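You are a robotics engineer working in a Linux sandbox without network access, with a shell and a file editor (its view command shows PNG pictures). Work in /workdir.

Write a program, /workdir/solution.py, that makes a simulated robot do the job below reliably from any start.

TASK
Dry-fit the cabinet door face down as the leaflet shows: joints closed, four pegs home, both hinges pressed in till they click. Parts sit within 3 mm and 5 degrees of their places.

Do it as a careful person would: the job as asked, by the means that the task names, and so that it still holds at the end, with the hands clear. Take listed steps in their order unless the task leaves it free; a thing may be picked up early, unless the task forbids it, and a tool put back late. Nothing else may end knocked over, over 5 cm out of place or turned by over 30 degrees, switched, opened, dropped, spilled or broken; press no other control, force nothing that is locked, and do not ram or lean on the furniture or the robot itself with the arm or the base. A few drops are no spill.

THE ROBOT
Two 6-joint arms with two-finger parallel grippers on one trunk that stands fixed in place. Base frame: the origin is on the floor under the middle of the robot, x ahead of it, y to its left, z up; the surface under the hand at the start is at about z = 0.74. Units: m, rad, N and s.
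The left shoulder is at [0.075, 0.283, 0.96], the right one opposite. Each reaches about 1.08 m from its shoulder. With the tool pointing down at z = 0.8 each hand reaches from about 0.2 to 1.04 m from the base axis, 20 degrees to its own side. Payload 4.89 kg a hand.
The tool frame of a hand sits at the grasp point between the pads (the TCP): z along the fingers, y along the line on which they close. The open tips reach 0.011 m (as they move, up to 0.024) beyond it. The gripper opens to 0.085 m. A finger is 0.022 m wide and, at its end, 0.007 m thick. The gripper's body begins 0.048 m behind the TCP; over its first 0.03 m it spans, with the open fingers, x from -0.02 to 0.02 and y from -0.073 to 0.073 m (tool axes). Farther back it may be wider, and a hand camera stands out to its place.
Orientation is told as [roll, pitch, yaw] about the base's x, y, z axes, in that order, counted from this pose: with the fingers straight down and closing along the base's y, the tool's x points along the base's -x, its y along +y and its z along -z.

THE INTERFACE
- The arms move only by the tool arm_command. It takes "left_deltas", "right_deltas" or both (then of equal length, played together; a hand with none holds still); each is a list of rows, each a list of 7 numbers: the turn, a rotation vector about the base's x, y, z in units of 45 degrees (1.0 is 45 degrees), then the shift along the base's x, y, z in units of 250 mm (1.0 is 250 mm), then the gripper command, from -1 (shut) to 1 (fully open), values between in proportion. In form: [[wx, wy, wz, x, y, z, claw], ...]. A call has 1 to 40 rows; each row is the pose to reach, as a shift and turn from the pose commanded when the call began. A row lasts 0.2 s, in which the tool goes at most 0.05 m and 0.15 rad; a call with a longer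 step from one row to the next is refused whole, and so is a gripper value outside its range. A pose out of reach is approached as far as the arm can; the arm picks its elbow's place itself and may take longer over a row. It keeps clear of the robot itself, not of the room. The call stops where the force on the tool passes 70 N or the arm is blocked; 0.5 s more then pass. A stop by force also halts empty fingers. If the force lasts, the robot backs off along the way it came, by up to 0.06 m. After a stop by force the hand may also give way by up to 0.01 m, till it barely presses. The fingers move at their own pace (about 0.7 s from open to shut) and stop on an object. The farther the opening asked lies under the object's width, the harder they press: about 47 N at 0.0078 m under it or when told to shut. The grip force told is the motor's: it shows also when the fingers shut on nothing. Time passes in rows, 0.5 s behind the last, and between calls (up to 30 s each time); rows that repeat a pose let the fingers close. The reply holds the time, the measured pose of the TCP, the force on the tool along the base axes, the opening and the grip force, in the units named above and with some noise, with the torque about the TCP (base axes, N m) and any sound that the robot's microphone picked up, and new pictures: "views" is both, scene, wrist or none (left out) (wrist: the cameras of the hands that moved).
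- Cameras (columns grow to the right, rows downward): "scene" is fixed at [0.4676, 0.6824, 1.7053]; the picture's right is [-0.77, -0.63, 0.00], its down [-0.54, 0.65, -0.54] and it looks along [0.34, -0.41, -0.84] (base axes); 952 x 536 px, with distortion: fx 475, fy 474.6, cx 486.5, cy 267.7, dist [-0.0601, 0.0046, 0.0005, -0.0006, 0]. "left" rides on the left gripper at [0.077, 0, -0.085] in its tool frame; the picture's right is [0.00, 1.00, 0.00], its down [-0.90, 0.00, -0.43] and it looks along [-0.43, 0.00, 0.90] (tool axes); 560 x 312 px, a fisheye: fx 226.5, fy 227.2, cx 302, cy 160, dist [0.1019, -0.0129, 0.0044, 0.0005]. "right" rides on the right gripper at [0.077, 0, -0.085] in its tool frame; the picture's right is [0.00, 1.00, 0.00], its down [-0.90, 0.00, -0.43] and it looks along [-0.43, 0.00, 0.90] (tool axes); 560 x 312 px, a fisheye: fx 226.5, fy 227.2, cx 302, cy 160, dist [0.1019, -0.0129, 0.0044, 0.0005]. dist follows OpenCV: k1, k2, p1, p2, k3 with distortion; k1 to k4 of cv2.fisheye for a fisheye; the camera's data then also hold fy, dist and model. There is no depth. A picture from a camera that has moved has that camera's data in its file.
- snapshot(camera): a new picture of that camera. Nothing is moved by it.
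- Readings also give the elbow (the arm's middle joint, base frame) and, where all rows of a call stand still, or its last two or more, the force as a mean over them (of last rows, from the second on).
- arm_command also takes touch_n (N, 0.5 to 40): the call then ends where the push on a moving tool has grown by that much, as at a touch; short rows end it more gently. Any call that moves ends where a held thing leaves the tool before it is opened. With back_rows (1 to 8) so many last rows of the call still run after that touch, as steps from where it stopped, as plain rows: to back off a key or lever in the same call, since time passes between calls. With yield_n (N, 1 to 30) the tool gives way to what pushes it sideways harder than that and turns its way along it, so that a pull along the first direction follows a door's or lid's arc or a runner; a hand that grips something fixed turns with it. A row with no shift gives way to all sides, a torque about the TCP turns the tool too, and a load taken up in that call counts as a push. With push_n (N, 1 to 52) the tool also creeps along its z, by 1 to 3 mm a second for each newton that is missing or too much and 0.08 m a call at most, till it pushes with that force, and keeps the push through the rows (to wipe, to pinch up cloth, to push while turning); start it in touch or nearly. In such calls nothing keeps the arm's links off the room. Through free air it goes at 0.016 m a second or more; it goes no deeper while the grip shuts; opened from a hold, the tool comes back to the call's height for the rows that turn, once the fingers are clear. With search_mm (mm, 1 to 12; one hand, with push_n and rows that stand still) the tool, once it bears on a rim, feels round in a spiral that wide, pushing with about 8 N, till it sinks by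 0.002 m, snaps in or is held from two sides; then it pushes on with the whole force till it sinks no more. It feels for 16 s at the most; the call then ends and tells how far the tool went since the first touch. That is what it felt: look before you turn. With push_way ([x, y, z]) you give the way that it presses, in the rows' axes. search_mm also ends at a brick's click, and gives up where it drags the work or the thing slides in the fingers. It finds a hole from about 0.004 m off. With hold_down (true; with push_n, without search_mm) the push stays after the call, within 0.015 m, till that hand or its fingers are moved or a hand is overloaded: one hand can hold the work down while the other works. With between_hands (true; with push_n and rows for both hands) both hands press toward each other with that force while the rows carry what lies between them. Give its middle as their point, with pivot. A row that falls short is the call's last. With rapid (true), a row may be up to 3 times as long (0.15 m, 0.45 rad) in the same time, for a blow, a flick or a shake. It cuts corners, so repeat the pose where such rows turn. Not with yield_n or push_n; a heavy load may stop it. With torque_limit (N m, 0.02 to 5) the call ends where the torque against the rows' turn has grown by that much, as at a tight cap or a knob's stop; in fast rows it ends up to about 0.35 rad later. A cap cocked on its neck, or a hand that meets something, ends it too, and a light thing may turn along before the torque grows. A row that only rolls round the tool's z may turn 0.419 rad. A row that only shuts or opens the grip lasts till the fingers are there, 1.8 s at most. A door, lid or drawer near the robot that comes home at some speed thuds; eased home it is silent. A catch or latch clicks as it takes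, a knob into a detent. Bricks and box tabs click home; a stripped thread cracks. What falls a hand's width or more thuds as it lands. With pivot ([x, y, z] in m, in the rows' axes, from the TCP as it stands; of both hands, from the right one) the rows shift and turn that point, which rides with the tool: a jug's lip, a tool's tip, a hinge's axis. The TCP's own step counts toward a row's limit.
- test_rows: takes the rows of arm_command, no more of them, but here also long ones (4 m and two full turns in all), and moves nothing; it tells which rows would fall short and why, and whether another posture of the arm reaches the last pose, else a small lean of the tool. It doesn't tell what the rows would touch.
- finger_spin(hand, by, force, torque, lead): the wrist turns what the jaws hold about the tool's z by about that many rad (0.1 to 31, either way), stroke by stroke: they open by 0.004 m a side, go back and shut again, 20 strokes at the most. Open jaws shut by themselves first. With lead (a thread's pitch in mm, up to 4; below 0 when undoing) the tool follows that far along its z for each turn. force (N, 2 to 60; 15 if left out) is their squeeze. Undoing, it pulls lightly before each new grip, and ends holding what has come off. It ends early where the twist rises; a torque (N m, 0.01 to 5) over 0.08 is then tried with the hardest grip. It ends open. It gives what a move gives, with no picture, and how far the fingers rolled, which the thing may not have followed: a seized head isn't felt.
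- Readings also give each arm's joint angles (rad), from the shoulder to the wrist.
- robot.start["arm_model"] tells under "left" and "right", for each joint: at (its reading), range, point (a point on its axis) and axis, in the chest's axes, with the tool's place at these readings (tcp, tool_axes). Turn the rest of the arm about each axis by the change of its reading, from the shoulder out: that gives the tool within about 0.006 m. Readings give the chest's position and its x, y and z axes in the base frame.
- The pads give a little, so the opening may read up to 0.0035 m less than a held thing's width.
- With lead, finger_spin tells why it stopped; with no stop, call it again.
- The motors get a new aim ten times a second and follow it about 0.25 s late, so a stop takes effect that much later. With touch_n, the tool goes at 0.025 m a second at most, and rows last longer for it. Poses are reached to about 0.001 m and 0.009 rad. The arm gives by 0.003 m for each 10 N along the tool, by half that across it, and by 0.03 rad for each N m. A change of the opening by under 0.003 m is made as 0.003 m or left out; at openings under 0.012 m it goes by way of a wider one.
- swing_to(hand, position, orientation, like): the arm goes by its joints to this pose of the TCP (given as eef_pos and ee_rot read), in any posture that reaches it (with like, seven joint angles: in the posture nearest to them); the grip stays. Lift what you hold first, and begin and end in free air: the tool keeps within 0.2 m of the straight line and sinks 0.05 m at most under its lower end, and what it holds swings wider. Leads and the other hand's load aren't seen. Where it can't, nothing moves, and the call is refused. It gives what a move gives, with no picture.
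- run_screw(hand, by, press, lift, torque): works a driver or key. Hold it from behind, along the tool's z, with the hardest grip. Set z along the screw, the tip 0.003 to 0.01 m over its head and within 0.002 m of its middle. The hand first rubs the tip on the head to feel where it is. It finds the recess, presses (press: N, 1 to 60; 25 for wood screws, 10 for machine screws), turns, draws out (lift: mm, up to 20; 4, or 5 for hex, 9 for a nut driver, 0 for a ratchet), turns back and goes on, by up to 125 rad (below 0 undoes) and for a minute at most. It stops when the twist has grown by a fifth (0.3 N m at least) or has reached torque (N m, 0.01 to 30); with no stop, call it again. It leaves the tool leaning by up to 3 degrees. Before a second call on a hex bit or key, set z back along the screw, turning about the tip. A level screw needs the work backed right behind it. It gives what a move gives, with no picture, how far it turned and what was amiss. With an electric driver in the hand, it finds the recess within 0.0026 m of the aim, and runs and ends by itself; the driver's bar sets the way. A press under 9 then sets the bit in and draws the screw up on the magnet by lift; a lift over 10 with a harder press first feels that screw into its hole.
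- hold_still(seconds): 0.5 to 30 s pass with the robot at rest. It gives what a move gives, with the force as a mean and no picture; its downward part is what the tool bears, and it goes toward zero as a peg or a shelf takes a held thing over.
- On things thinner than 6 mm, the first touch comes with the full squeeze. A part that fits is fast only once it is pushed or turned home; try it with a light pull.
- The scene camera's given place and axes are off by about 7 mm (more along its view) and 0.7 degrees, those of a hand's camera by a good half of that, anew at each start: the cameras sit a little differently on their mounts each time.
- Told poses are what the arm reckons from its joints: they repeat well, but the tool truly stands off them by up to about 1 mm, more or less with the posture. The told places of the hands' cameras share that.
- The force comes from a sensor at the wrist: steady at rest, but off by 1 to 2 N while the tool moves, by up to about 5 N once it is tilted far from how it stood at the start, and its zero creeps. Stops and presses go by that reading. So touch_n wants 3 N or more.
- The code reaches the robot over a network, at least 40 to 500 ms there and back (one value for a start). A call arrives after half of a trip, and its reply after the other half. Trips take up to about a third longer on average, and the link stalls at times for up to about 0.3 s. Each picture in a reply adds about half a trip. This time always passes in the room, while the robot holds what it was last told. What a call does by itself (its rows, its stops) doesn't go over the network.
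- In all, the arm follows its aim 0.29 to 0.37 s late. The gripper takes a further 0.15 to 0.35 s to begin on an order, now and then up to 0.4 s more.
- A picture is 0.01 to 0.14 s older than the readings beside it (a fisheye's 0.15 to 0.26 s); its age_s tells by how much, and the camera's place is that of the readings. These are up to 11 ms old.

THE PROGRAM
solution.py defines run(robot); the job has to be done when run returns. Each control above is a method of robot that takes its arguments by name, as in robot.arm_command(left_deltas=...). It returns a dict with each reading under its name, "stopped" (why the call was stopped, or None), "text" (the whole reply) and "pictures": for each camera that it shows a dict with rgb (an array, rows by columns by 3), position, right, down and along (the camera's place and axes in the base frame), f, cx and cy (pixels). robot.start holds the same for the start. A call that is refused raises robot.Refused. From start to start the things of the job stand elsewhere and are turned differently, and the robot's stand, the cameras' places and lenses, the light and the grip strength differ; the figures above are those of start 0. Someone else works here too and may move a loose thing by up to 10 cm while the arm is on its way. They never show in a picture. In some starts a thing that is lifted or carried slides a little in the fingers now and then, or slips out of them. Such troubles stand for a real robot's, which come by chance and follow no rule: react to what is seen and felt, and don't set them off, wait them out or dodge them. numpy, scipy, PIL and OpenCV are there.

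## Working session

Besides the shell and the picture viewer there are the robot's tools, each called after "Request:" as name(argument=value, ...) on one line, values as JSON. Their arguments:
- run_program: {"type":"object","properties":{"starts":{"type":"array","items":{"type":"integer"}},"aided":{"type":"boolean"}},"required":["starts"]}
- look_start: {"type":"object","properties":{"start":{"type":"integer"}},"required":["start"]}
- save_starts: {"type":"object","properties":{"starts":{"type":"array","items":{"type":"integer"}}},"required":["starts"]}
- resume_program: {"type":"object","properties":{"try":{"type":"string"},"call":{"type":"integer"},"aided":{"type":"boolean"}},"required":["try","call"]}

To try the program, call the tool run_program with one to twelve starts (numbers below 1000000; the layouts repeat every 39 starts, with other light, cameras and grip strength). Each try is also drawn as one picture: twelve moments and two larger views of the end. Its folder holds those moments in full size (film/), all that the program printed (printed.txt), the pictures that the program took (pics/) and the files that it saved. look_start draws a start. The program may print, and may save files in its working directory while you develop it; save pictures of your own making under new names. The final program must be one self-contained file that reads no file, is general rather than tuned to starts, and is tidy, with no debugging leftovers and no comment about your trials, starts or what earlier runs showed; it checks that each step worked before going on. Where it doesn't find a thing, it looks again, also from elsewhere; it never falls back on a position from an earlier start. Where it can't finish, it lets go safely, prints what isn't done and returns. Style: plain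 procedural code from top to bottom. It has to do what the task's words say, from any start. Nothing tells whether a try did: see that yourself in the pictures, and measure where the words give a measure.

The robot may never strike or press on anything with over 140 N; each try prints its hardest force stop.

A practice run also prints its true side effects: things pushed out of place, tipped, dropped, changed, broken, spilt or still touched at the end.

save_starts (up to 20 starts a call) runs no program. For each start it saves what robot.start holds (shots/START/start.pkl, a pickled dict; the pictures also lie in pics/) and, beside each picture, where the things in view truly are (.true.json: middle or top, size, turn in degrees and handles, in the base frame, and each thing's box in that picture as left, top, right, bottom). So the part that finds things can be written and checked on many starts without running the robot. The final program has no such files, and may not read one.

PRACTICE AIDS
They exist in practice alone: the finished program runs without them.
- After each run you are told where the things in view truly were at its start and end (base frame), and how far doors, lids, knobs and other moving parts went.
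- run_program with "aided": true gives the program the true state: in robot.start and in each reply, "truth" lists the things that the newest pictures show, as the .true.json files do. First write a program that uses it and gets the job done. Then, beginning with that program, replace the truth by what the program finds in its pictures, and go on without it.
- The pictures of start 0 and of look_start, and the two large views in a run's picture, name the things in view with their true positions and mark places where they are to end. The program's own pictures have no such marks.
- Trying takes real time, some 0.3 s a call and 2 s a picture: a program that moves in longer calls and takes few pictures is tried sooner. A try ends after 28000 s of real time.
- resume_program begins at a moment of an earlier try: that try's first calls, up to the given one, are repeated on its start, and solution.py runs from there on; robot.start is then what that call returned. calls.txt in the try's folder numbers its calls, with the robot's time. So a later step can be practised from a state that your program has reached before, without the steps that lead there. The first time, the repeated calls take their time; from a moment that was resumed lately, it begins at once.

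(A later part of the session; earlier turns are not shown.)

```bash
cd /workdir; cat src/e_plan.py src/f_find.py
```

```text
# ---------------------------------------------------------------- choosing grasps and ways

GIRTH = dict.fromkeys(WOOD, (0.05, 0, 0)) | {"hinge": (0.0125, 0.018, 0), "peg": (0.008, 0.008, 0.04)}
HALF_TURN, QUARTER_TURN = frame(yaw=np.pi), frame(yaw=np.pi / 2)


def width(kind, grasp):
    """How much of a part lies between the pads."""
    return abs(grasp[:3, 1]) @ GIRTH[kind]


def opening_for(kind, grasp):
    return width(kind, grasp) + 0.013


def pinch(opening, x, lowest, pitch, roll=0):
    """The tool, closing along y, with its fingertips at x and their lower corner at a height."""
    pitch, roll = pitch * DEG, roll * DEG
    T = frame([x, 0, lowest + 0.011 * abs(np.sin(pitch))], 0, pitch, roll) @ DOWN
    return backed(T, fingertip(opening))


def make_grasps(kind):
    """The poses of the tool on a part of this kind, and what speaks against each."""
    lying = inverse(REST[kind][0])
    if kind in WOOD:
        depths = ((0.0098, 0), (0.0075, 0.7)) if kind == "plank" else ((0.015, 0), (0.012, 0.5))
        options = [(QUARTER_TURN @ pinch(0.05, x, -depth, pitch), cost + abs(x) * 30 + abs(pitch) / 30)
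                   for x in (0, -0.02, 0.02, -0.04, 0.04) for pitch in (0, -20, 20) for depth, cost in depths]
    elif kind == "hinge":
        options = [(pinch(0.018, 0.004 - 0.012 * np.sin(pitch * DEG), -0.02, pitch), cost)
                   for pitch, cost in ((-25, 0), (-33, 0.4), (-40, 1), (25, 0.3))]
        for lying, z in ((lying, 0), (inverse(REST[kind][2]), -0.0015)):  # with its back up, or its front
            options += [(lying @ pinch(0.018, -0.003 - 0.00027 * pitch, z + lowest, pitch), abs(pitch) / 100)
                        for pitch, lowest in ((-52, 0.0033), (-20, 0.006), (0, 0.007), (15, 0.007), (30, 0.006))]
            options += [(lying @ pinch(0.018, -0.005, z + lowest, pitch, roll), cost + abs(roll) / 6)
                        for pitch, lowest, cost in ((0, 0.0105, 0.4), (-12, 0.0105, 0.4), (0, 0.0125, 1.5))
                        for roll in (0, -10, 10, -20, 20)]
        for side in (-1, 1):  # on its side
            options += [(frame([0.0034, 0, 0], side * yaw * DEG) @ pinch(0.0125, x, lowest, pitch), 2)
                        for yaw, x, lowest, pitch in ((90, 0, -0.02, -53), (90, 0.004, -0.008, -99),
                                                      (70, 0.006, -0.008, -99), (110, 0.006, -0.008, -99))]
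    else:
        options = [(pinch(0.008, -0.009 * np.sin(pitch * DEG), 0.005, pitch), (pitch / 25) ** 2)
                   for pitch in (0, -10, -20, -28, -35, -42)]
        options += [(lying @ pinch(0.008, -0.007, 0.001, -45), 3.5)]
        options += [(lying @ pinch(0.008, x, 0.001, pitch), 20 * abs(x) + abs(pitch) / 15)
                    for x in (0, -0.012, -0.022) for pitch in (0, -15, 15)]
        options += [(lying @ QUARTER_TURN @ pinch(0.04, x, 0.001, pitch), 2 + 100 * abs(x))
                    for x, pitch in ((0, 0), (0.008, 0), (-0.008, 0), (0.009, -20))]
    options += [(T @ HALF_TURN, cost) for T, cost in options]
    return np.array([T for T, _ in options]), np.array([cost for _, cost in options])


GRASPS = {kind: make_grasps(kind) for kind in COUNT}


def likes(kind, pose):
    """The poses in which a part looks and fits the same as in this one."""
    if kind == "peg" and lean_of(pose) > 1:
        return [pose, pose @ frame(roll=np.pi)]
    count = {"plank": 2, "peg": 24}.get(kind, 1)
    return [pose @ frame(yaw=2 * np.pi * k / count) for k in range(count)]


def grasp_costs(kind, poses, room):
    """The cost of taking or leaving a part, for each of its poses, each hand and each grasp."""
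    grasps, costs = GRASPS[kind]
    tools = np.array(poses)[:, None] @ grasps
    points = np.array([hand_points(opening_for(kind, grasp)) for grasp in grasps])
    stages = (tools, backed(tools, 0.03), backed(tools, 0.09), shifted(tools, 0.04 * Z))
    return costs + np.stack([np.max([strain(hand, T, room, points) for T in stages], axis=0)
                             + 0.3 * posture(hand, tools)[0] for hand in SIDE], axis=1)


def free_spots(part, room):
    """Poses in which a part would stand, or lie as it does now, level and clear of the rest,
    and the cost of each."""
    kind = part["kind"]
    rests = [rest for rest in REST[kind] if lean_of(rest) < 1 or rest is nearest_rest(kind, part["pose"])]
    spots = lattice((-0.28, -0.56, 0), (0.02, 0.56, 0), 0.017)[::2]
    brink = np.maximum(0, np.maximum(-0.19 - spots[:, 0], abs(spots[:, 1]) - 0.46))  # small parts might roll off
    spots = apply(state["place"], spots)
    spots[:, 2] = floor(spots)
    turns = np.array([frame(yaw=a * DEG) @ rest for a in range(0, 360, 30) for rest in rests])
    poses = np.array([frame(spot) for spot in spots])[:, None] @ turns
    points = apply_all(poses, body(kind))
    level = np.all([floor(points + by) == spots[:, 2, None, None]
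                    for by in lattice((-0.004, -0.004, 0), (0.004, 0.004, 0), 1)[::2]], axis=(0, -1))
    gap = clearance(room, points)
    usable = np.argwhere(level & (gap > 0.016))
    chosen = tuple(np.random.default_rng(0).permutation(usable)[:500].T)
    costs = (np.maximum(0, 0.04 - gap) / 0.02) ** 2 + (kind not in WOOD) * (brink[:, None] / 0.05) ** 2
    return poses[chosen], costs[chosen]


def plan(part, targets, extra=0, relays=True):
    """The cheapest way to bring a part to one of the targets, directly or with stops on free
    spots. Gives the cost, and of the first leg the hand, the grasp, where the part is taken,
    where it is left, and whether that is the target."""
    kind, room = part["kind"], room_map(part)
    sources = likes(kind, part["pose"])
    taking = grasp_costs(kind, sources, room)
    distance = np.linalg.norm(np.array(targets)[:, :3, 3] - part["pose"][:3, 3], axis=1)
    leaving = grasp_costs(kind, targets, room) + (extra + distance)[:, None, None]
    leaving += np.where((np.array(targets)[:, None] @ GRASPS[kind][0])[:, None, :, 2, 2] > -0.69, np.inf, 0)
    ends = list(targets)
    if relays and (taking.min(0) + leaving.min(0)).min() > 3:
        spots, cost = free_spots(part, room)
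        stopping = grasp_costs(kind, spots, room)
        onward = (stopping + leaving.min(0)).min((1, 2)) + cost + 1.5
        twice = (stopping + (stopping + onward[:, None, None]).min(0)).min((1, 2)) + cost + 1.5
        leaving = np.vstack([leaving, stopping + np.minimum(onward, twice)[:, None, None]])
        ends += list(spots)
    total = taking.min(0) + leaving.min(0)
    h, g = np.unravel_index(total.argmin(), total.shape)
    end = leaving[:, h, g].argmin()
    return {"cost": total[h, g], "hand": list(SIDE)[h], "grasp": GRASPS[kind][0][g],
            "from": sources[taking[:, h, g].argmin()], "to": ends[end], "last": end < len(targets)}


# ---------------------------------------------------------------- looking for the parts

ENOUGH = {"hinge stile": 0.6, "plain stile": 0.7, "rail": 0.7, "plank": 0.8, "hinge": 0.6, "peg": 0.42}
SHAPES = {"hinge": ["hinge", "standing hinge"], "peg": []}


def of_kind(kind, placed):
    return [part for part in parts if part["kind"] == kind and part["placed"] == placed]


def overview():
    """Pictures of the whole table, each time from a little elsewhere."""
    swing = (0, 1, -1)[state["overviews"] % 3]
    state["overviews"] += 1
    views = []
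    for hand, lanes in (("left", (0.66, 0.43, 0.19)), ("right", (-0.06, -0.25, -0.44))):
        use(hand)
        state[hand] = 0.085
        for x, y in [(0.66, y) for y in lanes] + [(0.82, y) for y in lanes[::-1]]:
            fly(hand, frame([x, y + 0.04 * swing, 1.02], 20 * DEG * swing, -5 * DEG * (x > 0.7)) @ DOWN)
            views.append(picture(hand))
    return views


def view_of(hand, point, yaw=0, distance=0.2):
    """A picture of a point from above, or from as nearly above as the hand can get."""
    inward = unit(([0.06, 0.42 * SIDE[hand], 0] - point) * [1, 1, 0])
    poses, costs = [], []
    for pitch in (0, -10, -20, -30):
        for pull in np.arange(0, 0.3, 0.02):
            T = frame(point + pull * inward, yaw * DEG, pitch * DEG) @ DOWN
            poses.append(T @ frame(distance * np.array([0.43, 0, -0.9]) - [0.077, 0, -0.085]))
            costs.append(pull / 0.03 - pitch / 20)
    state[hand] = 0.085
    costs += strain(hand, np.array(poses), room_map(), hand_points(0.085))
    travel(hand, poses[costs.argmin()])
    return picture(hand)


def find_leaflet(views):
    """Where the sheet stands behind the fence, by its white margins."""
    y, up = np.meshgrid(np.arange(-0.12, 0.12, CELL), np.linspace(0.006, 0.06, 7))
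    score = 0
    for view in views:
        for side in (-1, 1):
            white = []
            for out in (0.205, 0.215):
                pixels = project(view, apply(state["place"], np.dstack([0.069 + up / 2, y + side * out, up - 0.028])))
                rgb = sample(view["image"], pixels) + 8
                white.append(np.where(sample(view["room"], pixels) > 3, rgb[..., 2] / rgb[..., 0], np.nan))
            score = score + np.nan_to_num(np.clip(white[0] - white[1], -0.15, 0.15)).sum(0)
    return state["place"] @ frame(y[0, np.convolve(score, np.ones(5), "same").argmax()] * Y)


def find_door():
    """Find the hinge stile at the fence, and set both hand cameras right by it."""
    views = overview()
    places = spot(["hinge stile"], views)["hinge stile"]
    if not len(places):
        raise Trouble("the hinge stile is not to be seen")
    x, y, yaw = places[0]
    state["place"] = frame([x, y, BOARD + 0.019], wrap(2 * yaw) / 2)
    state["leaflet"] = find_leaflet(views)
    for hand in ("right", "left"):
        own = [view_of(hand, state["place"][:3, 3], yaw, distance)
               for yaw, distance in ((70, 0.26), (0, 0.26), (0, 0.18), (-70, 0.26))]
        own.append(view_of(hand, state["place"][:3, 3], -120 * SIDE[hand], 0.26))
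        own += [view for view in views if view["hand"] == hand]
        stile = {"kind": "hinge stile", "pose": state["place"], "placed": True}
        told = mounts[hand]
        fit([stile], own, (12, 8, 8, 5, 5, 3, 2, 1.5), give=1e-5, calibrate=True)
        fit([stile, {"kind": "pads", "pose": np.eye(4)}], own, give=1e-5, calibrate=True)
        log("calibrated", hand, stile["pose"][:3, 3], agreement(stile, own), (inverse(told) @ mounts[hand])[:3, 3])  # DBG
        if agreement(stile, own)[0] < ENOUGH["hinge stile"]:
            mounts[hand] = told
            raise Trouble("the hinge stile is not to be seen clearly")
    state["place"] = stile["pose"]
    state["leaflet"] = find_leaflet(views)
    log("leaflet", offset_mm(state["place"], state["leaflet"]))  # DBG
    parts.append(dict(stile, home=True, place=np.eye(4)))
    survey(views)


def taken(kind, points):
    """Whether points of a part of this kind would lie in one that is known, or on the leaflet."""
    x, y, _ = apply(inverse(state["leaflet"]), np.mean(points, axis=0))
    rivals = [part for part in parts if part["kind"] == kind or (part["kind"] in WOOD and kind in WOOD)]
    return (x > 0.055 and abs(y) < 0.215) or any(inside(part, points, 0.001).mean() > 0.15 for part in rivals)


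def peg_candidates(views):
    cover, support = peg_terrain()
    places = [seat[:3, 3] for seat in peg_seats()]
    places += [place for place in spot_pegs(views) if TABLE / 2 < support[cell_of(place)] < BOARD + 0.022][:25]
    return [recognise_peg(x, y, views, cover, support) for x, y, _ in places]


def candidates(kind, places, views):
    """Fits of a wooden part or a hinge at the likeliest of the places that are not taken."""
    found, missing = [], COUNT[kind] - len(of_kind(kind, True))
    places = [(shape, place) for shape in SHAPES.get(kind, [kind])
              for place in [p for p in places[shape] if not taken(kind, [(*p[:2], BOARD + 0.01)])][:missing + 3]]
    for shape, place in places:
        found.append(recognise(kind, guesses(shape, *place), views))
    if kind == "hinge" and state["overviews"] > 1:  # it may have fallen into a bore or against an edge
        found += [recognise(kind, [stile["pose"] @ place @ frame(0.003 * Z, a * DEG) for a in (0, -25, 25)], views)
                  for stile, place in free_holes(kind)]
        if sum(part["score"] > 0.85 for part in found) < missing:
            support = terrain()
            found += [recognise(kind, poses, views)
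                      for poses in (leaning_guesses(*place, support) for _, place in places) if poses]
    return found


def identify(views):
    """Find all parts that are not yet placed."""
    parts[:] = [part for part in parts if part["placed"]]
    wanted = [kind for kind in COUNT if len(of_kind(kind, True)) < COUNT[kind]]
    places = spot([shape for kind in wanted for shape in SHAPES.get(kind, [kind])], views)
    for kind in wanted:
        found = peg_candidates(views) if kind == "peg" else candidates(kind, places, views)
        found.sort(key=lambda part: 0.15 * doubts(part) - part["score"] - 0.1 * (part.get("sunk", 0) > 0))
        log("candidates", kind, [round(part["score"], 2) for part in found[:7]])  # DBG
        for part in found:
            if part["score"] > ENOUGH[kind] and sum(other["kind"] == kind for other in parts) < COUNT[kind]:
                if not taken(kind, apply(part["pose"], body(kind) * 0.6)):
                    if kind == "rail" and groove_evidence(part, views) < 0:
                        part["pose"] = part["pose"] @ HALF_TURN
                    parts.append(part)
                    log("found", round(part["score"], 2), describe(part))  # DBG


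def doubts(part):
    """How often a close look has not shown such a part at this place."""
    return sum(kind == part["kind"] and np.linalg.norm(at - part["pose"][:3, 3]) < 0.015 for kind, at in state["missed"])


def follow_door(views):
    """Where the door has been dragged from where it was, find it again by its hinge stile."""
    near, fits = nearest_views(views, door()[:3, 3], 4), []
    if agreement(hinge_stile(), near)[0] < 0.6:
        for by in [0 * X, *lattice((-0.06, -0.06), (0, 0.06), 0.021) @ np.eye(2, 3)]:
            stile = {"kind": "hinge stile", "placed": False, "pose": shifted(door(), by)}
            fit([stile], near, (10, 6, 3, 1.5), give=1e-5)
            fits.append((agreement(stile, near)[0], stile["pose"]))
        share, pose = max(fits, key=lambda found: found[0])
        log("follow door", round(share, 2), offset_mm(door(), pose))  # DBG
        by = pose @ inverse(door())
        for part in parts:
            if part["placed"] and share > 0.6:
                part["pose"] = by @ part["pose"]


def survey(views):
    """Find the loose parts afresh, looking again from elsewhere while any is missing."""
    follow_door(views)
    for looks_left in (2, 1, 0):
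        identify(views)
        if len(parts) == sum(COUNT.values()) or not looks_left:
            break
        views = overview() + views[:12]
    for peg in of_kind("peg", False):
        for stile, place in free_holes("peg"):
            if np.linalg.norm((stile["pose"] @ place - peg["pose"])[:3, 3]) < 0.004:  # it has fallen into a hole
                peg.update(placed=True, home=False, stile=stile, place=place)
    pegs = of_kind("peg", False)
    if not state["holder"] and len(pegs) == COUNT["peg"]:
        state["holder"] = [frame(peg["pose"][:3, 3], yaw_of(state["place"])) for peg in pegs]


def confirm(part, views):
    """Measure a loose part anew in close views. Tells whether it lay as it was thought to."""
    kind, before = part["kind"], part["pose"]
    if kind == "peg":
        found = recognise_peg(*before[:2, 3], views, *peg_terrain(part))
        found["pose"] = min(likes(kind, found["pose"]), key=lambda T: abs(T - before).sum())
    else:
        poses = [before]
        if kind == "hinge" and lean_of(before) > 1:  # from afar, it may seem to lie on another side
            poses += guesses(kind, *before[:2, 3], np.arctan2(-before[1, 2], -before[0, 2]))
        found = recognise(kind, poses, views)
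        if found["score"] < ENOUGH[kind] + 0.12:
            shifts = lattice((-0.008, -0.008, 0), (0.008, 0.008, 0), 0.009)[::2] * (2 if kind in WOOD else 0.7)
            found = recognise(kind, poses + [shifted(before, by) for by in shifts], views)
    log("confirm", kind, round(found["score"], 2), describe(found), "moved", offset_mm(before, found.get("pose", before)))  # DBG
    if found["score"] < ENOUGH[kind]:
        state["missed"].append((kind, before[:3, 3]))
        raise Trouble("a %s is not where it was" % kind)
    part["pose"] = found["pose"]
    if kind == "rail": log("groove", groove_evidence(part, views))  # DBG
    if kind == "rail" and groove_evidence(part, views) < -0.05:
        part["pose"] = part["pose"] @ HALF_TURN
    return np.linalg.norm(apply(part["pose"], body(kind)) - apply(before, body(kind)), axis=1).max() < 0.008


def remeasure(part, views):
    """Measure a part of the door anew in close views."""
    before, best = part["pose"], (0, part["pose"])
    for reaches in ((4, 3, 2, 1.5), (10, 6, 4, 2, 1.5), (18, 12, 8, 5, 3, 2, 1.5)):
        part["pose"] = before
        fit([part], views, reaches, give=1e-5)
        share, count = agreement(part, views)
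        log("remeasure", part["kind"], round(share, 2), count, "moved", offset_mm(before, part["pose"]))  # DBG
        if share > best[0] + 0.03 and count > 20:
            best = share, part["pose"]
        if best[0] > 0.88:
            break
    part["pose"] = best[1] if best[0] > 0.6 else before
    if best[0] <= 0.6:
        raise Trouble("the %s is not where it was" % part["kind"])
```

```bash
cd /workdir; cat src/g_handle.py src/z_run.py dev/dbg.py
```

```text
# ---------------------------------------------------------------- taking and leaving parts

ZONE = (-0.275, -0.16, -0.03), (0.03, 0.16, 0.03)  # what the assembly needs, from the door's place


def check_hold(hand, part):
    off = readings[hand + "_width"] - width(part["kind"], part["grasp"])
    if abs(off) > (0.006 if part["kind"] == "hinge" else 0.0035):
        raise Trouble("the %s hand does not hold the %s" % (hand, part["kind"]))


def close_on(hand, part, grasp):
    """Come down on a part that has just been measured, and grip it."""
    goal = part["pose"] @ grasp
    state[hand] = opening_for(part["kind"], grasp)
    if miss(hand, backed(goal, 0.09)) > 0.012:
        travel(hand, backed(goal, 0.07))
    move(hand, backed(goal, 0.028), 0.03)
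    if move(hand, goal, 0.004, touch_n=7):
        raise Trouble("a finger met something beside the %s" % part["kind"])
    grip(hand, 0)
    off = inverse(goal) @ tool(hand)  # the jaws set the part right only across their pads
    part["grasp"] = grasp @ frame(off[:3, 3] * [1, 0, 1], 0, turn_vector(off[:3, :3])[1])
    check_hold(hand, part)


def take(part, leg):
    """Look at a part closely and lift it, unless it lies otherwise than was planned for."""
    hand, part["pose"] = leg["hand"], leg["from"]
    log("take", describe(part), hand, "cost", round(leg["cost"], 1), "tool", describe_tool(leg["from"] @ leg["grasp"]), "->", describe_tool(leg["to"] @ leg["grasp"]), leg["last"])  # DBG
    state[hand] = opening_for(part["kind"], leg["grasp"])
    above, room, views = backed(part["pose"] @ leg["grasp"], 0.09), room_map(), []
    sides = np.array([[above @ frame(side * by * Y) for by in (0.125, 0.1, 0.075, 0.05)] for side in (-1, 1)])
    costs = strain(hand, sides, room, hand_points(state[hand])) + [0, 0.5, 1.5, 3]
    for side in costs.min(1).argsort()[:1 if part["kind"] in WOOD else 2]:
        if np.isfinite(costs[side].min()):
            travel(hand, sides[side, costs[side].argmin()])
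            views.append(picture(hand))
    travel(hand, above)
    views.append(picture(hand))
    if not confirm(part, views):
        return False
    close_on(hand, part, leg["grasp"])
    state["held"] = part
    nudge(hand, 0.03 * Z, 0.015)
    check_hold(hand, part)
    return True


def let_go(hand):
    if miss(hand, aims[hand]) > 0.0015:  # stop pressing first
        move(hand, tool(hand), 0.01)
    grip(hand, min(0.085, readings[hand + "_width"] + 0.011))
    state["held"] = None
    move(hand, backed(aims[hand], 0.07), 0.025)


def lower(hand, part, pose):
    """Carry a part over a pose and ease it down. Tells whether it got there."""
    goal = pose @ part["grasp"]
    travel(hand, shifted(goal, 0.025 * Z), part)
    if part["kind"] not in WOOD: picture(hand)  # DBG
    check_hold(hand, part)
    move(hand, goal, 0.003, touch_n=5)
    check_hold(hand, part)
    return tool(hand)[2, 3] < goal[2, 3] + (0.014 if part["kind"] == "hinge" else 0.008)


def bring(part, targets, extra=0, but_last=False):
    """Bring a part to one of the targets; with but_last, give the last leg instead of going it."""
    for other in list(parts):
        higher = middle(other)[2] > middle(part)[2] + 0.001
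        if higher and not other["placed"] and inside(part, apply(other["pose"], body(other["kind"])), 0.004).any():
            put_aside(other)
    box = around(middle(part), 0.07)
    if np.isinf(awkwardness(part)) and any(np.isfinite(awkwardness(other)) for other in lying_in(box, part)):
        clear(box, part)
    for _ in range(6):
        leg = plan(part, targets, extra)
        if np.isinf(leg["cost"]):
            state["missed"].append((part["kind"], part["pose"][:3, 3]))
            raise Trouble("there is no way to move the %s" % part["kind"])
        if leg["last"] and but_last:
            return leg
        if take(part, leg):
            if not lower(leg["hand"], part, leg["to"]):
                raise Trouble("something lies where the %s is to go" % part["kind"])
            part["pose"] = leg["to"]
            let_go(leg["hand"])
            if leg["last"]:
                return leg
    raise Trouble("the %s does not get to its place" % part["kind"])


def middle(part):
    return apply(part["pose"], body(part["kind"])).mean(0)


def put_aside(part, box=ZONE):
    spots, costs = free_spots(part, room_map(part, [(state["place"], ZONE), (state["place"], box)]))
    if not len(spots):
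        raise Trouble("there is no room to put the %s aside" % part["kind"])
    bring(part, spots, costs)


def clear(box, but):
    """Put aside what lies in a box, the part that is easiest to get at first."""
    for _ in lying_in(box, but):
        if lying_in(box, but):
            put_aside(min(lying_in(box, but), key=awkwardness), box)


def awkwardness(part):
    return grasp_costs(part["kind"], [part["pose"]], room_map(part)).min()


def around(point, by):
    at = apply(inverse(state["place"]), point)
    return at - [by, by, 0.06], at + [by, by, 0.06]


def lying_in(box, but):
    """The loose parts, but for one, that reach into a box given from the door's place."""
    def reaches_in(part):
        q = apply(inverse(state["place"]) @ part["pose"], body(part["kind"]))
        return ((q > box[0]) & (q < box[1])).all(1).any()
    return [part for part in parts if part is not but and not part["placed"] and reaches_in(part)]


def recover():
    """Put back what a hand still holds, and get the hand free."""
    hand, part = state["working"], state["held"]
    if part and readings[hand + "_width"] > 0.004:
        try:
            nudge(hand, 0.02 * Z, 0.015)
            lower(hand, part, part["pose"])
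        except Trouble:
            nudge(hand, -0.15 * Z, 0.004, touch_n=5)
    if hand:
        let_go(hand)


# ---------------------------------------------------------------- the job

FITS = {"hinge stile": find_door, "rail": fit_rail, "plank": fit_plank,
        "plain stile": fit_plain_stile, "peg": fit_peg, "hinge": fit_hinge}
PATIENCE = 8  # setbacks in a row without a further part being fitted


def fit_all(kind):
    """Fit the parts of one kind, and see that each is home before the next."""
    while True:
        checkpoint(kind)  # DBG
        for part in of_kind(kind, True):
            if not part["home"]:
                (close_joint if kind in WOOD else press_on_top)(part)
        if len(of_kind(kind, True)) == COUNT[kind]:
            return
        FITS[kind]()


def run(robot):
    robot = slippery(robot)  # DBG
    readings.update(robot.start)
    aims.update({hand: tool(hand) for hand in SIDE})
    state.update(robot=robot, left=0.085, right=0.085, working="right", held=None, holder=[], missed=[], overviews=0, sounds="")
    restore()  # DBG
    steps = ["hinge stile", "rail", "plank", "plain stile", "door", "peg", "hinge", "door"]
    steps = steps[state.get("step", 0):]  # DBG
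    setbacks, lost = [], False  # for each setback, how many parts were home by then
    while steps and setbacks.count(max(setbacks, default=0)) < PATIENCE:
        state["step"] = 8 - len(steps) + (len(steps) > 1 and steps[0] == "door" and steps[1] == "hinge")  # DBG
        try:
            if lost and parts:
                survey(overview())
            lost = False
            if steps[0] == "door":
                straighten_door()
            else:
                fit_all(steps[0])
            steps.pop(0)
        except (Trouble, robot.Refused) as trouble:
            print("Setback:", trouble)
            log("TROUBLE", trouble)  # DBG
            setbacks.append(sum(part["placed"] and part["home"] for part in parts))
            lost = True
            if steps[0] in ("peg", "hinge"):
                steps.insert(0, "door")
            if len(setbacks) > MAX_TROUBLES: setbacks += [99] * 9  # DBG
            try:
                recover()
            except (Trouble, robot.Refused):
                grip(state["working"], 0.085)
    try:
        park(state["working"])
    except (Trouble, robot.Refused) as trouble:
        print("Setback:", trouble)
    if steps:
        print("Not done:", ", ".join(dict.fromkeys(steps)))


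# DEBUG HELPERS
import pickle, time, base64
np.set_printoptions(precision=4, suppress=True, linewidth=200)
CALLS = [0]
TRACE = open("trace.txt", "w")
def log(*a):
    s = " ".join(str(x) for x in a).replace("np.float64", "")
    TRACE.write("## [%d %.0fs] %s\n" % (CALLS[0], readings.get("clock", 0), s)); TRACE.flush()
def trace(hand, reply, n, options):
    CALLS[0] += 1
    TRACE.write("%d %.1f %s n=%d %s e=%s p=%s r=%s F=%s w=%.4f %s %s\n" % (CALLS[0], reply["clock"], hand[0], n, options or "", ((tool(hand) - aims[hand])[:3, 3] * 1000).round(1), reply[hand + "_eef_pos"], reply[hand + "_ee_rot"], reply[hand + "_contact_force"], reply[hand + "_width"], (reply["stopped"] or "").replace("the force on the tool changed by as much as was asked; the commanded pose is now the measured one", "touch")[:130], reply.get("heard", ""))); TRACE.flush()
    if reply.get("heard"): log("HEARD", reply["heard"])
    if reply["stopped"] and "as much as was asked" not in reply["stopped"]: log("STOPPED", reply["stopped"])
def keep(hand, shot):
    CALLS[0] += 1
    pic = dict(shot); pic["rgb"] = cv2.imencode(".png", shot["rgb"], [cv2.IMWRITE_PNG_COMPRESSION, 1])[1]
    pickle.dump(dict(pic=pic, h=hand, rd={k: v for k, v in readings.items() if k.startswith(hand)}, mounts=dict(mounts), parts=parts, place=state.get("place"), state={k: v for k, v in state.items() if k != "robot"}), open("v%04d.pkl" % CALLS[0], "wb"))
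def describe(part):
    if "pose" not in part: return part["kind"]
    T = part["pose"]; return "%s %s yaw %.1f lean %.1f" % (part["kind"], T[:3, 3], yaw_of(T) / DEG, lean_of(T) / DEG)
def describe_tool(T):
    return "%s %s" % (T[:3, 3].round(3), Rotation.from_matrix((T @ DOWN)[:3, :3]).as_euler("xyz", degrees=True).round())
def offset_mm(a, b):
    return "%s %.2fdeg" % (((b[:3, 3] - a[:3, 3]) * 1000).round(1), turn_vector(b[:3, :3] @ a[:3, :3].T)[2] / DEG)
def checkpoint(kind):
    log("==== step", kind, "cpu", round(time.process_time()))
    pickle.dump(dict(parts=parts, mounts=mounts, state={k: v for k, v in state.items() if k != "robot"}, aims=aims, calls=CALLS[0]), open("ck%04d.pkl" % CALLS[0], "wb"))
def restore():
    if RESUME:
        d = pickle.loads(base64.b64decode(RESUME)); parts[:] = d["parts"]; mounts.update(d["mounts"]); state.update(d["state"]); CALLS[0] = d["calls"]; aims.update(d["aims"])
class Slippery:
    """lets go of what is carried now and then"""
    def __init__(s, robot, rate):
        s.r, s.rate, s.start, s.Refused, s.left = robot, rate, robot.start, robot.Refused, 4
        s.rng = np.random.default_rng(int(robot.start["pictures"]["left"]["rgb"].sum()) % 100000)
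    def snapshot(s, **k): return s.r.snapshot(**k)
    def arm_command(s, **k):
        h = "left" if "left_deltas" in k else "right"; rows = [list(r) for r in k[h + "_deltas"]]; part = state["held"]
        if not part or part["kind"] in WOOD or not s.left or state[h] > 0 or "touch_n" in k or force(h)[2] > 3 or s.rng.random() > 1 - (1 - s.rate) ** len(rows): return s.r.arm_command(**k)
        s.left -= 1; at = int(s.rng.integers(len(rows))); rows = rows[:at + 3]
        for r in rows[at:]: r[6] = 2 * (readings[h + "_width"] + 0.007) / 0.085 - 1
        reply = dict(s.r.arm_command(**{h + "_deltas": rows})); reply["stopped"] = "injected: the held thing left the tool"; log("INJECT", part["kind"], at, len(rows))
        return reply
def slippery(robot): return Slippery(robot, SLIP) if SLIP else robot
```

```bash
cd /workdir; cat src/h_steps.py
```

```text
# ---------------------------------------------------------------- the frame and the planks

RAIL_X, RAIL_Y, PLAIN_X = -0.101, 0.125, -0.202  # places in the door, from the hinge stile
PLANK_Z = -0.0004


def give_up(what):
    print("Not done:", what)


def hinge_stile():
    return of_kind("hinge stile", True)[0]


def door():
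    return hinge_stile()["pose"]


def door_views(hand, points, distance=0.2):
    """Pictures of points of the door; with no hand given, by the one that gets over them better."""
    hand = hand or handier(door() @ frame([*np.mean(points, axis=0), 0.1]) @ DOWN)
    return [view_of(hand, apply(door(), [x, y, 0]), distance=distance) for x, y in points]


def along_door(T, by):
    return shifted(T, state["place"][:3, :3] @ by)


def ahead(hand, goal):
    """How far the tool still has to go towards the fence to be at a pose."""
    return (goal[:3, 3] - tool(hand)[:3, 3]) @ state["place"][:3, 0]


def loose(kind):
    if not of_kind(kind, False):
        raise Trouble("no %s is to be seen" % kind)
    return of_kind(kind, False)


def handier(pose):
    """The hand that reaches a pose of the tool more easily."""
    return min(SIDE, key=lambda hand: posture(hand, pose)[0] - 0.04 * (hand == state["working"]))


def dip(hand, pose, opening):
    """Bring empty fingers down to a pose beside a part."""
    state[hand] = opening
    travel(hand, shifted(pose, 0.03 * Z))
    if move(hand, pose, 0.004, touch_n=7):
        raise Trouble("a finger met something beside the door")


def free_end(rail):
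    return apply(rail["pose"], [0, 0.09 * np.sign(rail["place"][1, 3]), 0])


def mouth():
    """The door's frame as the free ends of the two rails give it."""
    rails = of_kind("rail", True)
    yaw = np.mean([yaw_of(rail["pose"] @ inverse(rail["place"])) for rail in rails])
    return frame(np.mean([free_end(rail) for rail in rails], axis=0), yaw) @ frame([0.09 - RAIL_X, 0, 0])


def square_rails(hand):
    """Where the rails are not parallel, swing them right by their free tenons. Tells whether they were."""
    rails = of_kind("rail", True)
    apart = np.linalg.norm(free_end(rails[0]) - free_end(rails[1]))
    log("rail ends apart", round(apart * 1000, 1), [(apply(inverse(door()), free_end(r)) * 1000).round(1) for r in rails])  # DBG
    if abs(apart - 2 * RAIL_Y) < 0.001:
        return True
    for rail in rails:
        y = rail["place"][1, 3]
        if abs(apply(inverse(door()), free_end(rail))[1] - y) > 0.0005:
            pose = door() @ frame([RAIL_X - 0.093, y, fingertip(0.03) - 0.015]) @ DOWN
            dip(hand, pose, 0.042)
            line_up(hand, pose, np.zeros(3))
            grip(hand, 0.028)
            let_go(hand)
    return False


def upright_grasp(part, poses):
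    """The hand and the upright grasp in the middle that do best for all these poses of a part."""
    costs = grasp_costs(part["kind"], poses, room_map(part))[0]
    grasps = GRASPS[part["kind"]][0]
    stretch = np.array([posture(hand, poses[-1] @ grasps)[0] for hand in SIDE])
    costs = costs + 100 * np.maximum(0, stretch - 0.77) + 20 * (abs(grasps[:, 1, 3]) > 0.001)
    h, g = np.unravel_index(costs.argmin(), costs.shape)
    return list(SIDE)[h], grasps[g]


def advance(hand, goal, step):
    """Go on towards the fence till the tool is abreast of a pose, or gets no farther."""
    for _ in range(4):
        before = ahead(hand, goal)
        stopped = move(hand, along_door(aims[hand], [before, 0, 0]), step, touch_n=5)
        if not stopped or before - ahead(hand, goal) < 0.001 or ahead(hand, goal) < 0.0015:
            break


def slide_in(hand, part, grasp, home, entry, short):
    """Grip a part that lies behind its joint and slide it in till it is short of home by so
    much. It enters the joint at the distance entry from home."""
    close_on(hand, part, grasp)
    goal, behind = home @ part["grasp"], part["pose"] @ part["grasp"]
    front = home[:3, 3] + (0.1 if part["kind"] == "rail" else 0.025) * state["place"][:3, 0]
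    lift = 0 if part["kind"] == "plank" else 0.0004
    for sideways, up in ((0, 0), (0, -0.0005), (0.0007, 0), (-0.0007, 0), (0, 0.0006), (0.0015, 0), (-0.0015, 0)):
        end = along_door(goal, [0, sideways, lift + up])
        start = along_door(end, [-entry - 0.004, 0, 0])
        nudge(hand, (start[2, 3] - aims[hand][2, 3]) * Z, 0.004)
        if move(hand, start, 0.004, touch_n=7):
            move(hand, start, 0.002, touch_n=7)
        line_up(hand, start, apply(inverse(goal), front))
        check_hold(hand, part)
        advance(hand, along_door(end, [0.01 - entry, 0, 0]), 0.0008)
        log("slid", part["kind"], sideways, up, "in by", round((entry - ahead(hand, goal)) * 1000, 1), "F", force(hand))  # DBG
        if ahead(hand, goal) < entry - 0.007:
            part.update(pose=along_door(home, [-entry, 0, 0]), placed=True, home=False)
            if entry - short > 0.03:
                advance(hand, along_door(end, [-short, 0, 0]), 0.003)
            elif short <= 0:
                advance(hand, along_door(end, [-short, 0, 0]), 0.001)
            part["pose"] = along_door(home, [-ahead(hand, goal), 0, 0])
            log("slid on, left", round(ahead(hand, goal) * 1000, 1), "F", force(hand))  # DBG
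            return let_go(hand)
        move(hand, along_door(aims[hand], [ahead(hand, start), 0, 0]), 0.003)
    move(hand, behind, 0.004, touch_n=6)
    raise Trouble("the %s does not enter its joint" % part["kind"])


def astray(part):
    """How far the two ends of a wooden part are from their places, in the door's axes."""
    ends = [(0, s * WOOD[part["kind"]][0], 0) for s in (-1, 1)]
    return apply(inverse(state["place"]) @ part["pose"], ends) - apply(part["place"], ends)


def push(part, firmly):
    """Push a part that has entered its joint home with the flanks of the fingers."""
    opening, rear = (0.012, 0.104) if part["kind"] == "rail" else (0.085, 0.025)
    home = state["place"] @ frame(astray(part)[:, 1].mean() * Y) @ part["place"]
    behind = frame([-rear - 0.011, 0, fingertip(opening) - 0.011]) @ DOWN
    now, goal = (frame(T[:3, 3], yaw_of(state["place"])) @ behind for T in (part["pose"], home))
    hand = handier(goal)
    dip(hand, along_door(now, [-0.006, 0, 0]), opening)
    if not move(hand, along_door(goal, [-0.003, 0, 0]), 0.002, touch_n=firmly):
        move(hand, along_door(goal, [0.004, 0, 0]), 0.0005, touch_n=firmly)
    log("pushed", part["kind"], "left", offset_mm(goal, tool(hand)), "F", force(hand))  # DBG
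    part["pose"] = along_door(home, [-max(0, ahead(hand, goal)), 0, 0])
    back = along_door(aims[hand], [-0.005, 0, 0])
    follow(hand, [back, back, shifted(back, 0.025 * Z), shifted(back, 0.05 * Z)])


def close_joint(part):
    """Look whether a wooden part is home, and push it on while it is not."""
    x, y = part["place"][:2, 3]
    points = [(x - 0.04, 0.5 * y), (-0.05, 0.9 * y)] if y else [(x + 0.02, -0.06), (x + 0.02, 0.06)]
    if not y and x < -0.12:
        points.append((-0.04, 0))
    ends = [(0, s * WOOD[part["kind"]][0], 0) for s in (-1, 1)]
    for firmly in (5, 6.5, 8, None):
        views = door_views(None, points)
        remeasure(hinge_stile(), views)
        remeasure(part, views)
        gaps = apply(part["place"], ends) - apply(inverse(door()) @ part["pose"], ends)
        log("gap", part["kind"], (gaps[:, :2].T * 1000).round(1).tolist(), "door", offset_mm(state["place"], door()))  # DBG
        if abs(gaps[:, 0]).max() < (0.0012 if firmly else 0.002):
            part["home"] = True
            return
        if firmly:
            push(part, firmly)
    raise Trouble("the joint of the %s does not close" % part["kind"])


def fit_rail():
    lanes = {side: ((-0.265, side * RAIL_Y - 0.05, -0.03), (0, side * RAIL_Y + 0.05, 0.03)) for side in (-1, 1)}
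    for rail in of_kind("rail", True):
        del lanes[np.sign(rail["place"][1, 3])]
    places = {side: frame([RAIL_X, side * RAIL_Y, 0], side * 90 * DEG) for side in lanes}
    stages = {side: along_door(door() @ places[side], [-0.042, 0, 0]) for side in lanes}
    rail, side = min(((rail, side) for rail in loose("rail") for side in lanes),
                     key=lambda c: len(lying_in(lanes[c[1]], c[0])) + np.linalg.norm(middle(c[0]) - stages[c[1]][:3, 3]))
    rail["place"] = places[side]
    clear(lanes[side], rail)
    for _ in range(3):
        bring(rail, [stages[side]])
        hand, grasp = upright_grasp(rail, [rail["pose"], door() @ rail["place"]])
        views = door_views(hand, [(-0.05, 0.11 * side), (-0.13, 0.01 * side)])
        remeasure(hinge_stile(), views)
        if confirm(rail, views):
            return slide_in(hand, rail, grasp, door() @ rail["place"], 0.028, -0.001)
    raise Trouble("the rail does not stay where it is laid")


def fit_across(kind, place, stage_x, entry, short):
    """Fit a plank between the rails or the plain stile onto them."""
    part = min(loose(kind), key=lambda part: len(lying_in(ZONE, part)) + np.linalg.norm(middle(part) - door()[:3, 3]))
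    part["place"] = place
    clear(ZONE, part)
    stage = flat(door() @ frame([stage_x, 0, 0], yaw_of(place)), BOARD + WOOD[kind][2])
    for _ in range(3):
        bring(part, likes(kind, stage))
        part["pose"] = stage
        hand, grasp = upright_grasp(part, [stage, along_door(door() @ place, [-short, 0, 0])])
        for tries_left in (2, 1, 0):
            views = door_views(hand, [(-0.18, -0.07), (-0.18, 0.07)])
            for rail in of_kind("rail", True):
                remeasure(rail, views)
            staged = confirm(part, views)
            if not staged or not tries_left or square_rails(hand):
                break
        if staged:
            slide_in(hand, part, grasp, mouth() @ place, entry, short)
            return push(part, 4)
    raise Trouble("the %s does not stay where it is laid" % kind)


def fit_plank():
    x = -0.05 * (len(of_kind("plank", True)) + 1)
    fit_across("plank", frame([x, 0, PLANK_Z]), -0.24, x - PLAIN_X, 0.018)


def fit_plain_stile():
    fit_across("plain stile", frame([PLAIN_X, 0, 0], np.pi), -0.25, 0.028, 0.016)


def push_along_fence(along):
    """Push the door back by the rail that stands out, given how far its two stiles are off."""
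    off = max(along, key=abs)
    side = np.sign(off)
    x = RAIL_X + np.clip(30 * side * (along[0] - along[1]), -0.06, 0.06)
    clear(((x - 0.03, side * 0.18 + off - 0.03, -0.03), (x + 0.03, side * 0.18 + off + 0.03, 0.03)), None)
    goal = state["place"] @ frame([x, side * 0.1618, fingertip(0) - 0.011]) @ DOWN
    hand = handier(goal)
    dip(hand, along_door(goal, [0, off + side * 0.006, 0]), 0)
    move(hand, goal, 0.0008, touch_n=8)
    back = along_door(aims[hand], [0, side * 0.005, 0])
    follow(hand, [back, back, shifted(back, 0.025 * Z), shifted(back, 0.05 * Z)])


def straighten_door():
    """Look whether the door has crept, and push it back to the fence and, by a rail, along it."""
    stiles = [hinge_stile()] + of_kind("plain stile", True)
    for tries_left in (6, 5, 4, 3, 2, 1, 0):
        views = door_views(None, [(-0.04, -0.07), (-0.17, 0), (-0.04, 0.07)])
        for stile in stiles:
            remeasure(stile, views)
        for part in parts:
            if part["placed"] and "stile" not in part["kind"]:
                part["pose"] = part.get("stile", stiles[0])["pose"] @ part["place"]
        offs = np.array([astray(stile) for stile in stiles])
        along, gap = offs[..., 1].mean(1), -offs[..., 0].min()
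        log("door off", (offs[..., :2].T * 1000).round(1).tolist())  # DBG
        if gap < 0.001 and abs(along).max() < 0.0016 or not tries_left:
            break
        sideways = gap < 0.004 and abs(along).max() >= 0.0016
        if sideways:
            push_along_fence(along)
        else:
            clear(((-0.27 - gap, -0.08, -0.03), (-0.2, 0.08, 0.03)), None)
            push(stiles[1], 8 - tries_left / 2)
        for stile, off in zip(stiles, offs.mean(1)):
            stile["pose"] = state["place"] @ frame(off * (X if sideways else Y)) @ stile["place"]
    if abs(offs).max() > 0.0025:
        give_up("the door is not back in its place")


# ---------------------------------------------------------------- pegs and hinges

TRIES = [(0, 0), (0, 0), (1, 0), (-1, 0), (0, 1), (0, -1), (2, 0), (-2, 0), (1, 1), (-1, -1), (1, -1), (-1, 1)]


def fetch_for(part, stile, place):
    """Measure a hole of a stile, take the part for it, and hold it over the hole."""
    kind = part["kind"]
    for tries_left in (3, 2, 1, 0):
        leg = bring(part, likes(kind, stile["pose"] @ place), but_last=True)
        hand, seat = leg["hand"], inverse(stile["pose"]) @ leg["to"]
        x, y, _ = apply(inverse(door()) @ stile["pose"], place[:3, 3])
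        remeasure(stile, door_views(hand, [(x, 0.3 * y), (x, y)], 0.18))
        if tries_left == 3 and astray(stile)[:, 0].min() < -0.0015:
            straighten_door()
        elif take(part, leg):
            part.update(stile=stile, place=seat)
            travel(hand, shifted(stile["pose"] @ seat @ part["grasp"], 0.035 * Z), part)
            return hand
    raise Trouble("the %s does not stay where it is" % kind)


def look_at_load(hand, part):
    """Measure where an upright part sits in the fingers."""
    check_hold(hand, part)
    view, pose = picture(hand), tool(hand) @ inverse(part["grasp"])
    seen = dict(part, pose=pose, sunk=0)
    fit([seen], [view], (6, 3, 2, 1.5), give=1e-5)
    share, count = agreement(seen, [view])
    by, across = (seen["pose"] - pose)[:3, 3], tool(hand)[:3, 1]
    if unit(camera(view)[:3, 3] - pose[:3, 3])[2] < 0.5:  # from so low, height and distance look alike
        by = across * (by @ across)
    log("in hand", part["kind"], round(share, 2), count, (by @ tool(hand)[:3, :3] * 1000).round(1))  # DBG
    if share > 0.65 and count > 5:
        part["grasp"] = inverse(shifted(pose, by - across * np.clip(by @ across, -0.0004, 0.0004))) @ tool(hand)


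def height_over(hand, goal):
    return tool(hand)[2, 3] - goal[2, 3]


def enter(hand, part, depth, least):
    """Lower a held part into its hole of this depth, by least at least. Where it meets the rim,
    lift it and try anew."""
    home = part["stile"]["pose"] @ part["place"]
    tip = apply(inverse(home), apply(part["stile"]["pose"], part["place"][:3, 3] * [1, 1, 0]) - depth * Z)
    for x, y in TRIES:
        if not x and not y:
            look_at_load(hand, part)
        goal = along_door(home, [0.0012 * x, 0.0012 * y, 0]) @ part["grasp"]
        over = shifted(goal, (depth + 0.004) * Z)
        if not move(hand, over, 0.004, touch_n=6):
            line_up(hand, over, apply(inverse(part["grasp"]), tip))
            nudge(hand, -(least + 0.007) * Z, 0.0008, touch_n=5)
        log("entered", part["kind"], x, y, round((depth - height_over(hand, goal)) * 1000, 1), "F", force(hand))  # DBG
        press(hand, 10, lambda: height_over(hand, goal) < depth - least - 0.001)
        check_hold(hand, part)
        early = height_over(hand, goal) - depth
        if early < -least:
            part.update(pose=home, placed=True, home=False)
            state["held"] = None
            return goal
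        if early > 0.0005:  # it hangs lower in the fingers than it did
            part["grasp"] = shifted(part["grasp"], early * Z)
        move(hand, shifted(tool(hand), (0.008 - min(early, 0)) * Z), 0.004)
    raise Trouble("the hole for the %s is not to be found" % part["kind"])


def press(hand, most, done):
    """Press straight down step by step, till done says so or the force is at its most."""
    for _ in range(16):
        if done() or force(hand)[2] > most:
            break
        step = np.clip(0.0005 * (most - force(hand)[2]), 0.002, 0.005)
        if nudge(hand, np.r_[0.0001 * force(hand)[:2], -step], 0.002):
            break
        log("press", tool(hand)[:3, 3], "F", force(hand), state["sounds"])  # DBG


def clicked():
    return "snap" in state["sounds"] or "click" in state["sounds"]


def seat(hand, part, goal, most):
    """Press a hinge till it clicks, or a peg till the tool is at goal, and let go."""
    if part["kind"] == "hinge":
        press(hand, most, clicked)
        part["home"] = clicked()
    else:
        press(hand, 13, lambda: False)
        press(hand, most, lambda: height_over(hand, goal) < 0.0005)
        part["home"] = -0.002 < height_over(hand, goal) < (0.0018 if most > 13 else 0.0007)
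    log(part["kind"], "at", offset_mm(goal, tool(hand)), part["home"])  # DBG
    let_go(hand)
    picture(hand)  # DBG


def press_on_top(part):
    """Press a peg or a hinge that is in its hole, but not home, with the shut fingers."""
    top = apply(part["pose"], [0, 0, 0.02] if part["kind"] == "peg" else [0.0035, 0, 0.039])
    poses, costs = [], []
    for pitch in (0, -10, -20, -30):
        for yaw in (0, -30, 30):
            corner = [0.011 * (pitch < 0), 0, fingertip(0)]
            poses.append(frame(top, yaw * DEG, pitch * DEG) @ DOWN @ frame(-np.array(corner)))
            costs.append(-pitch / 10)
    costs = [costs + strain(hand, np.array(poses), room_map(part), hand_points(0)) for hand in SIDE]
    h, best = np.unravel_index(np.argmin(costs), np.shape(costs))
    hand, goal = list(SIDE)[h], poses[best]
    state[hand] = 0
    travel(hand, shifted(goal, 0.025 * Z))
    if not move(hand, shifted(goal, -0.005 * Z), 0.0015, touch_n=5) or height_over(hand, goal) > 0.013:
        part["placed"] = False
        state["missed"].append((part["kind"], part["pose"][:3, 3]))
        raise Trouble("the %s is not in its hole" % part["kind"])
    seat(hand, part, goal, 56)
    if not part["home"]:
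        give_up("a %s is not home" % part["kind"])
        part["home"] = True


def free_holes(kind):
    """The stiles' holes that still lack their peg or hinge, each as the stile and the part's place in it."""
    if kind == "hinge":
        holes = [(hinge_stile(), frame([0.0025, y, 0.027])) for y in (-0.07, 0.07)]
    else:
        stiles = [hinge_stile()] + of_kind("plain stile", True)
        holes = [(stile, frame([-0.013, y, 0.004])) for stile in stiles for y in (-RAIL_Y, RAIL_Y)]
    return [(stile, place) for stile, place in holes if not any(
        part["stile"] is stile and abs((part["place"] - place)[1, 3]) < 0.01 for part in of_kind(kind, True))]


def fill_hole(kind, depth, least, most):
    """Fit a peg or a hinge into the next free hole. What lies at that hole is taken first."""
    stile, place = free_holes(kind)[0]
    box = around(apply(stile["pose"], place[:3, 3]), 0.03)
    targets = likes(kind, stile["pose"] @ place)
    part = min(loose(kind), key=lambda part: (len(lying_in(box, part)), plan(part, targets, relays=False)["cost"],
                                              awkwardness(part)))
    clear(box, part)
    hand = fetch_for(part, stile, place)
    state["sounds"] = ""
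    seat(hand, part, enter(hand, part, depth, least), most)


def fit_peg():
    fill_hole("peg", 0.016, 0.007, 13)


def fit_hinge():
    fill_hole("hinge", 0.012, 0.003, 56)
```

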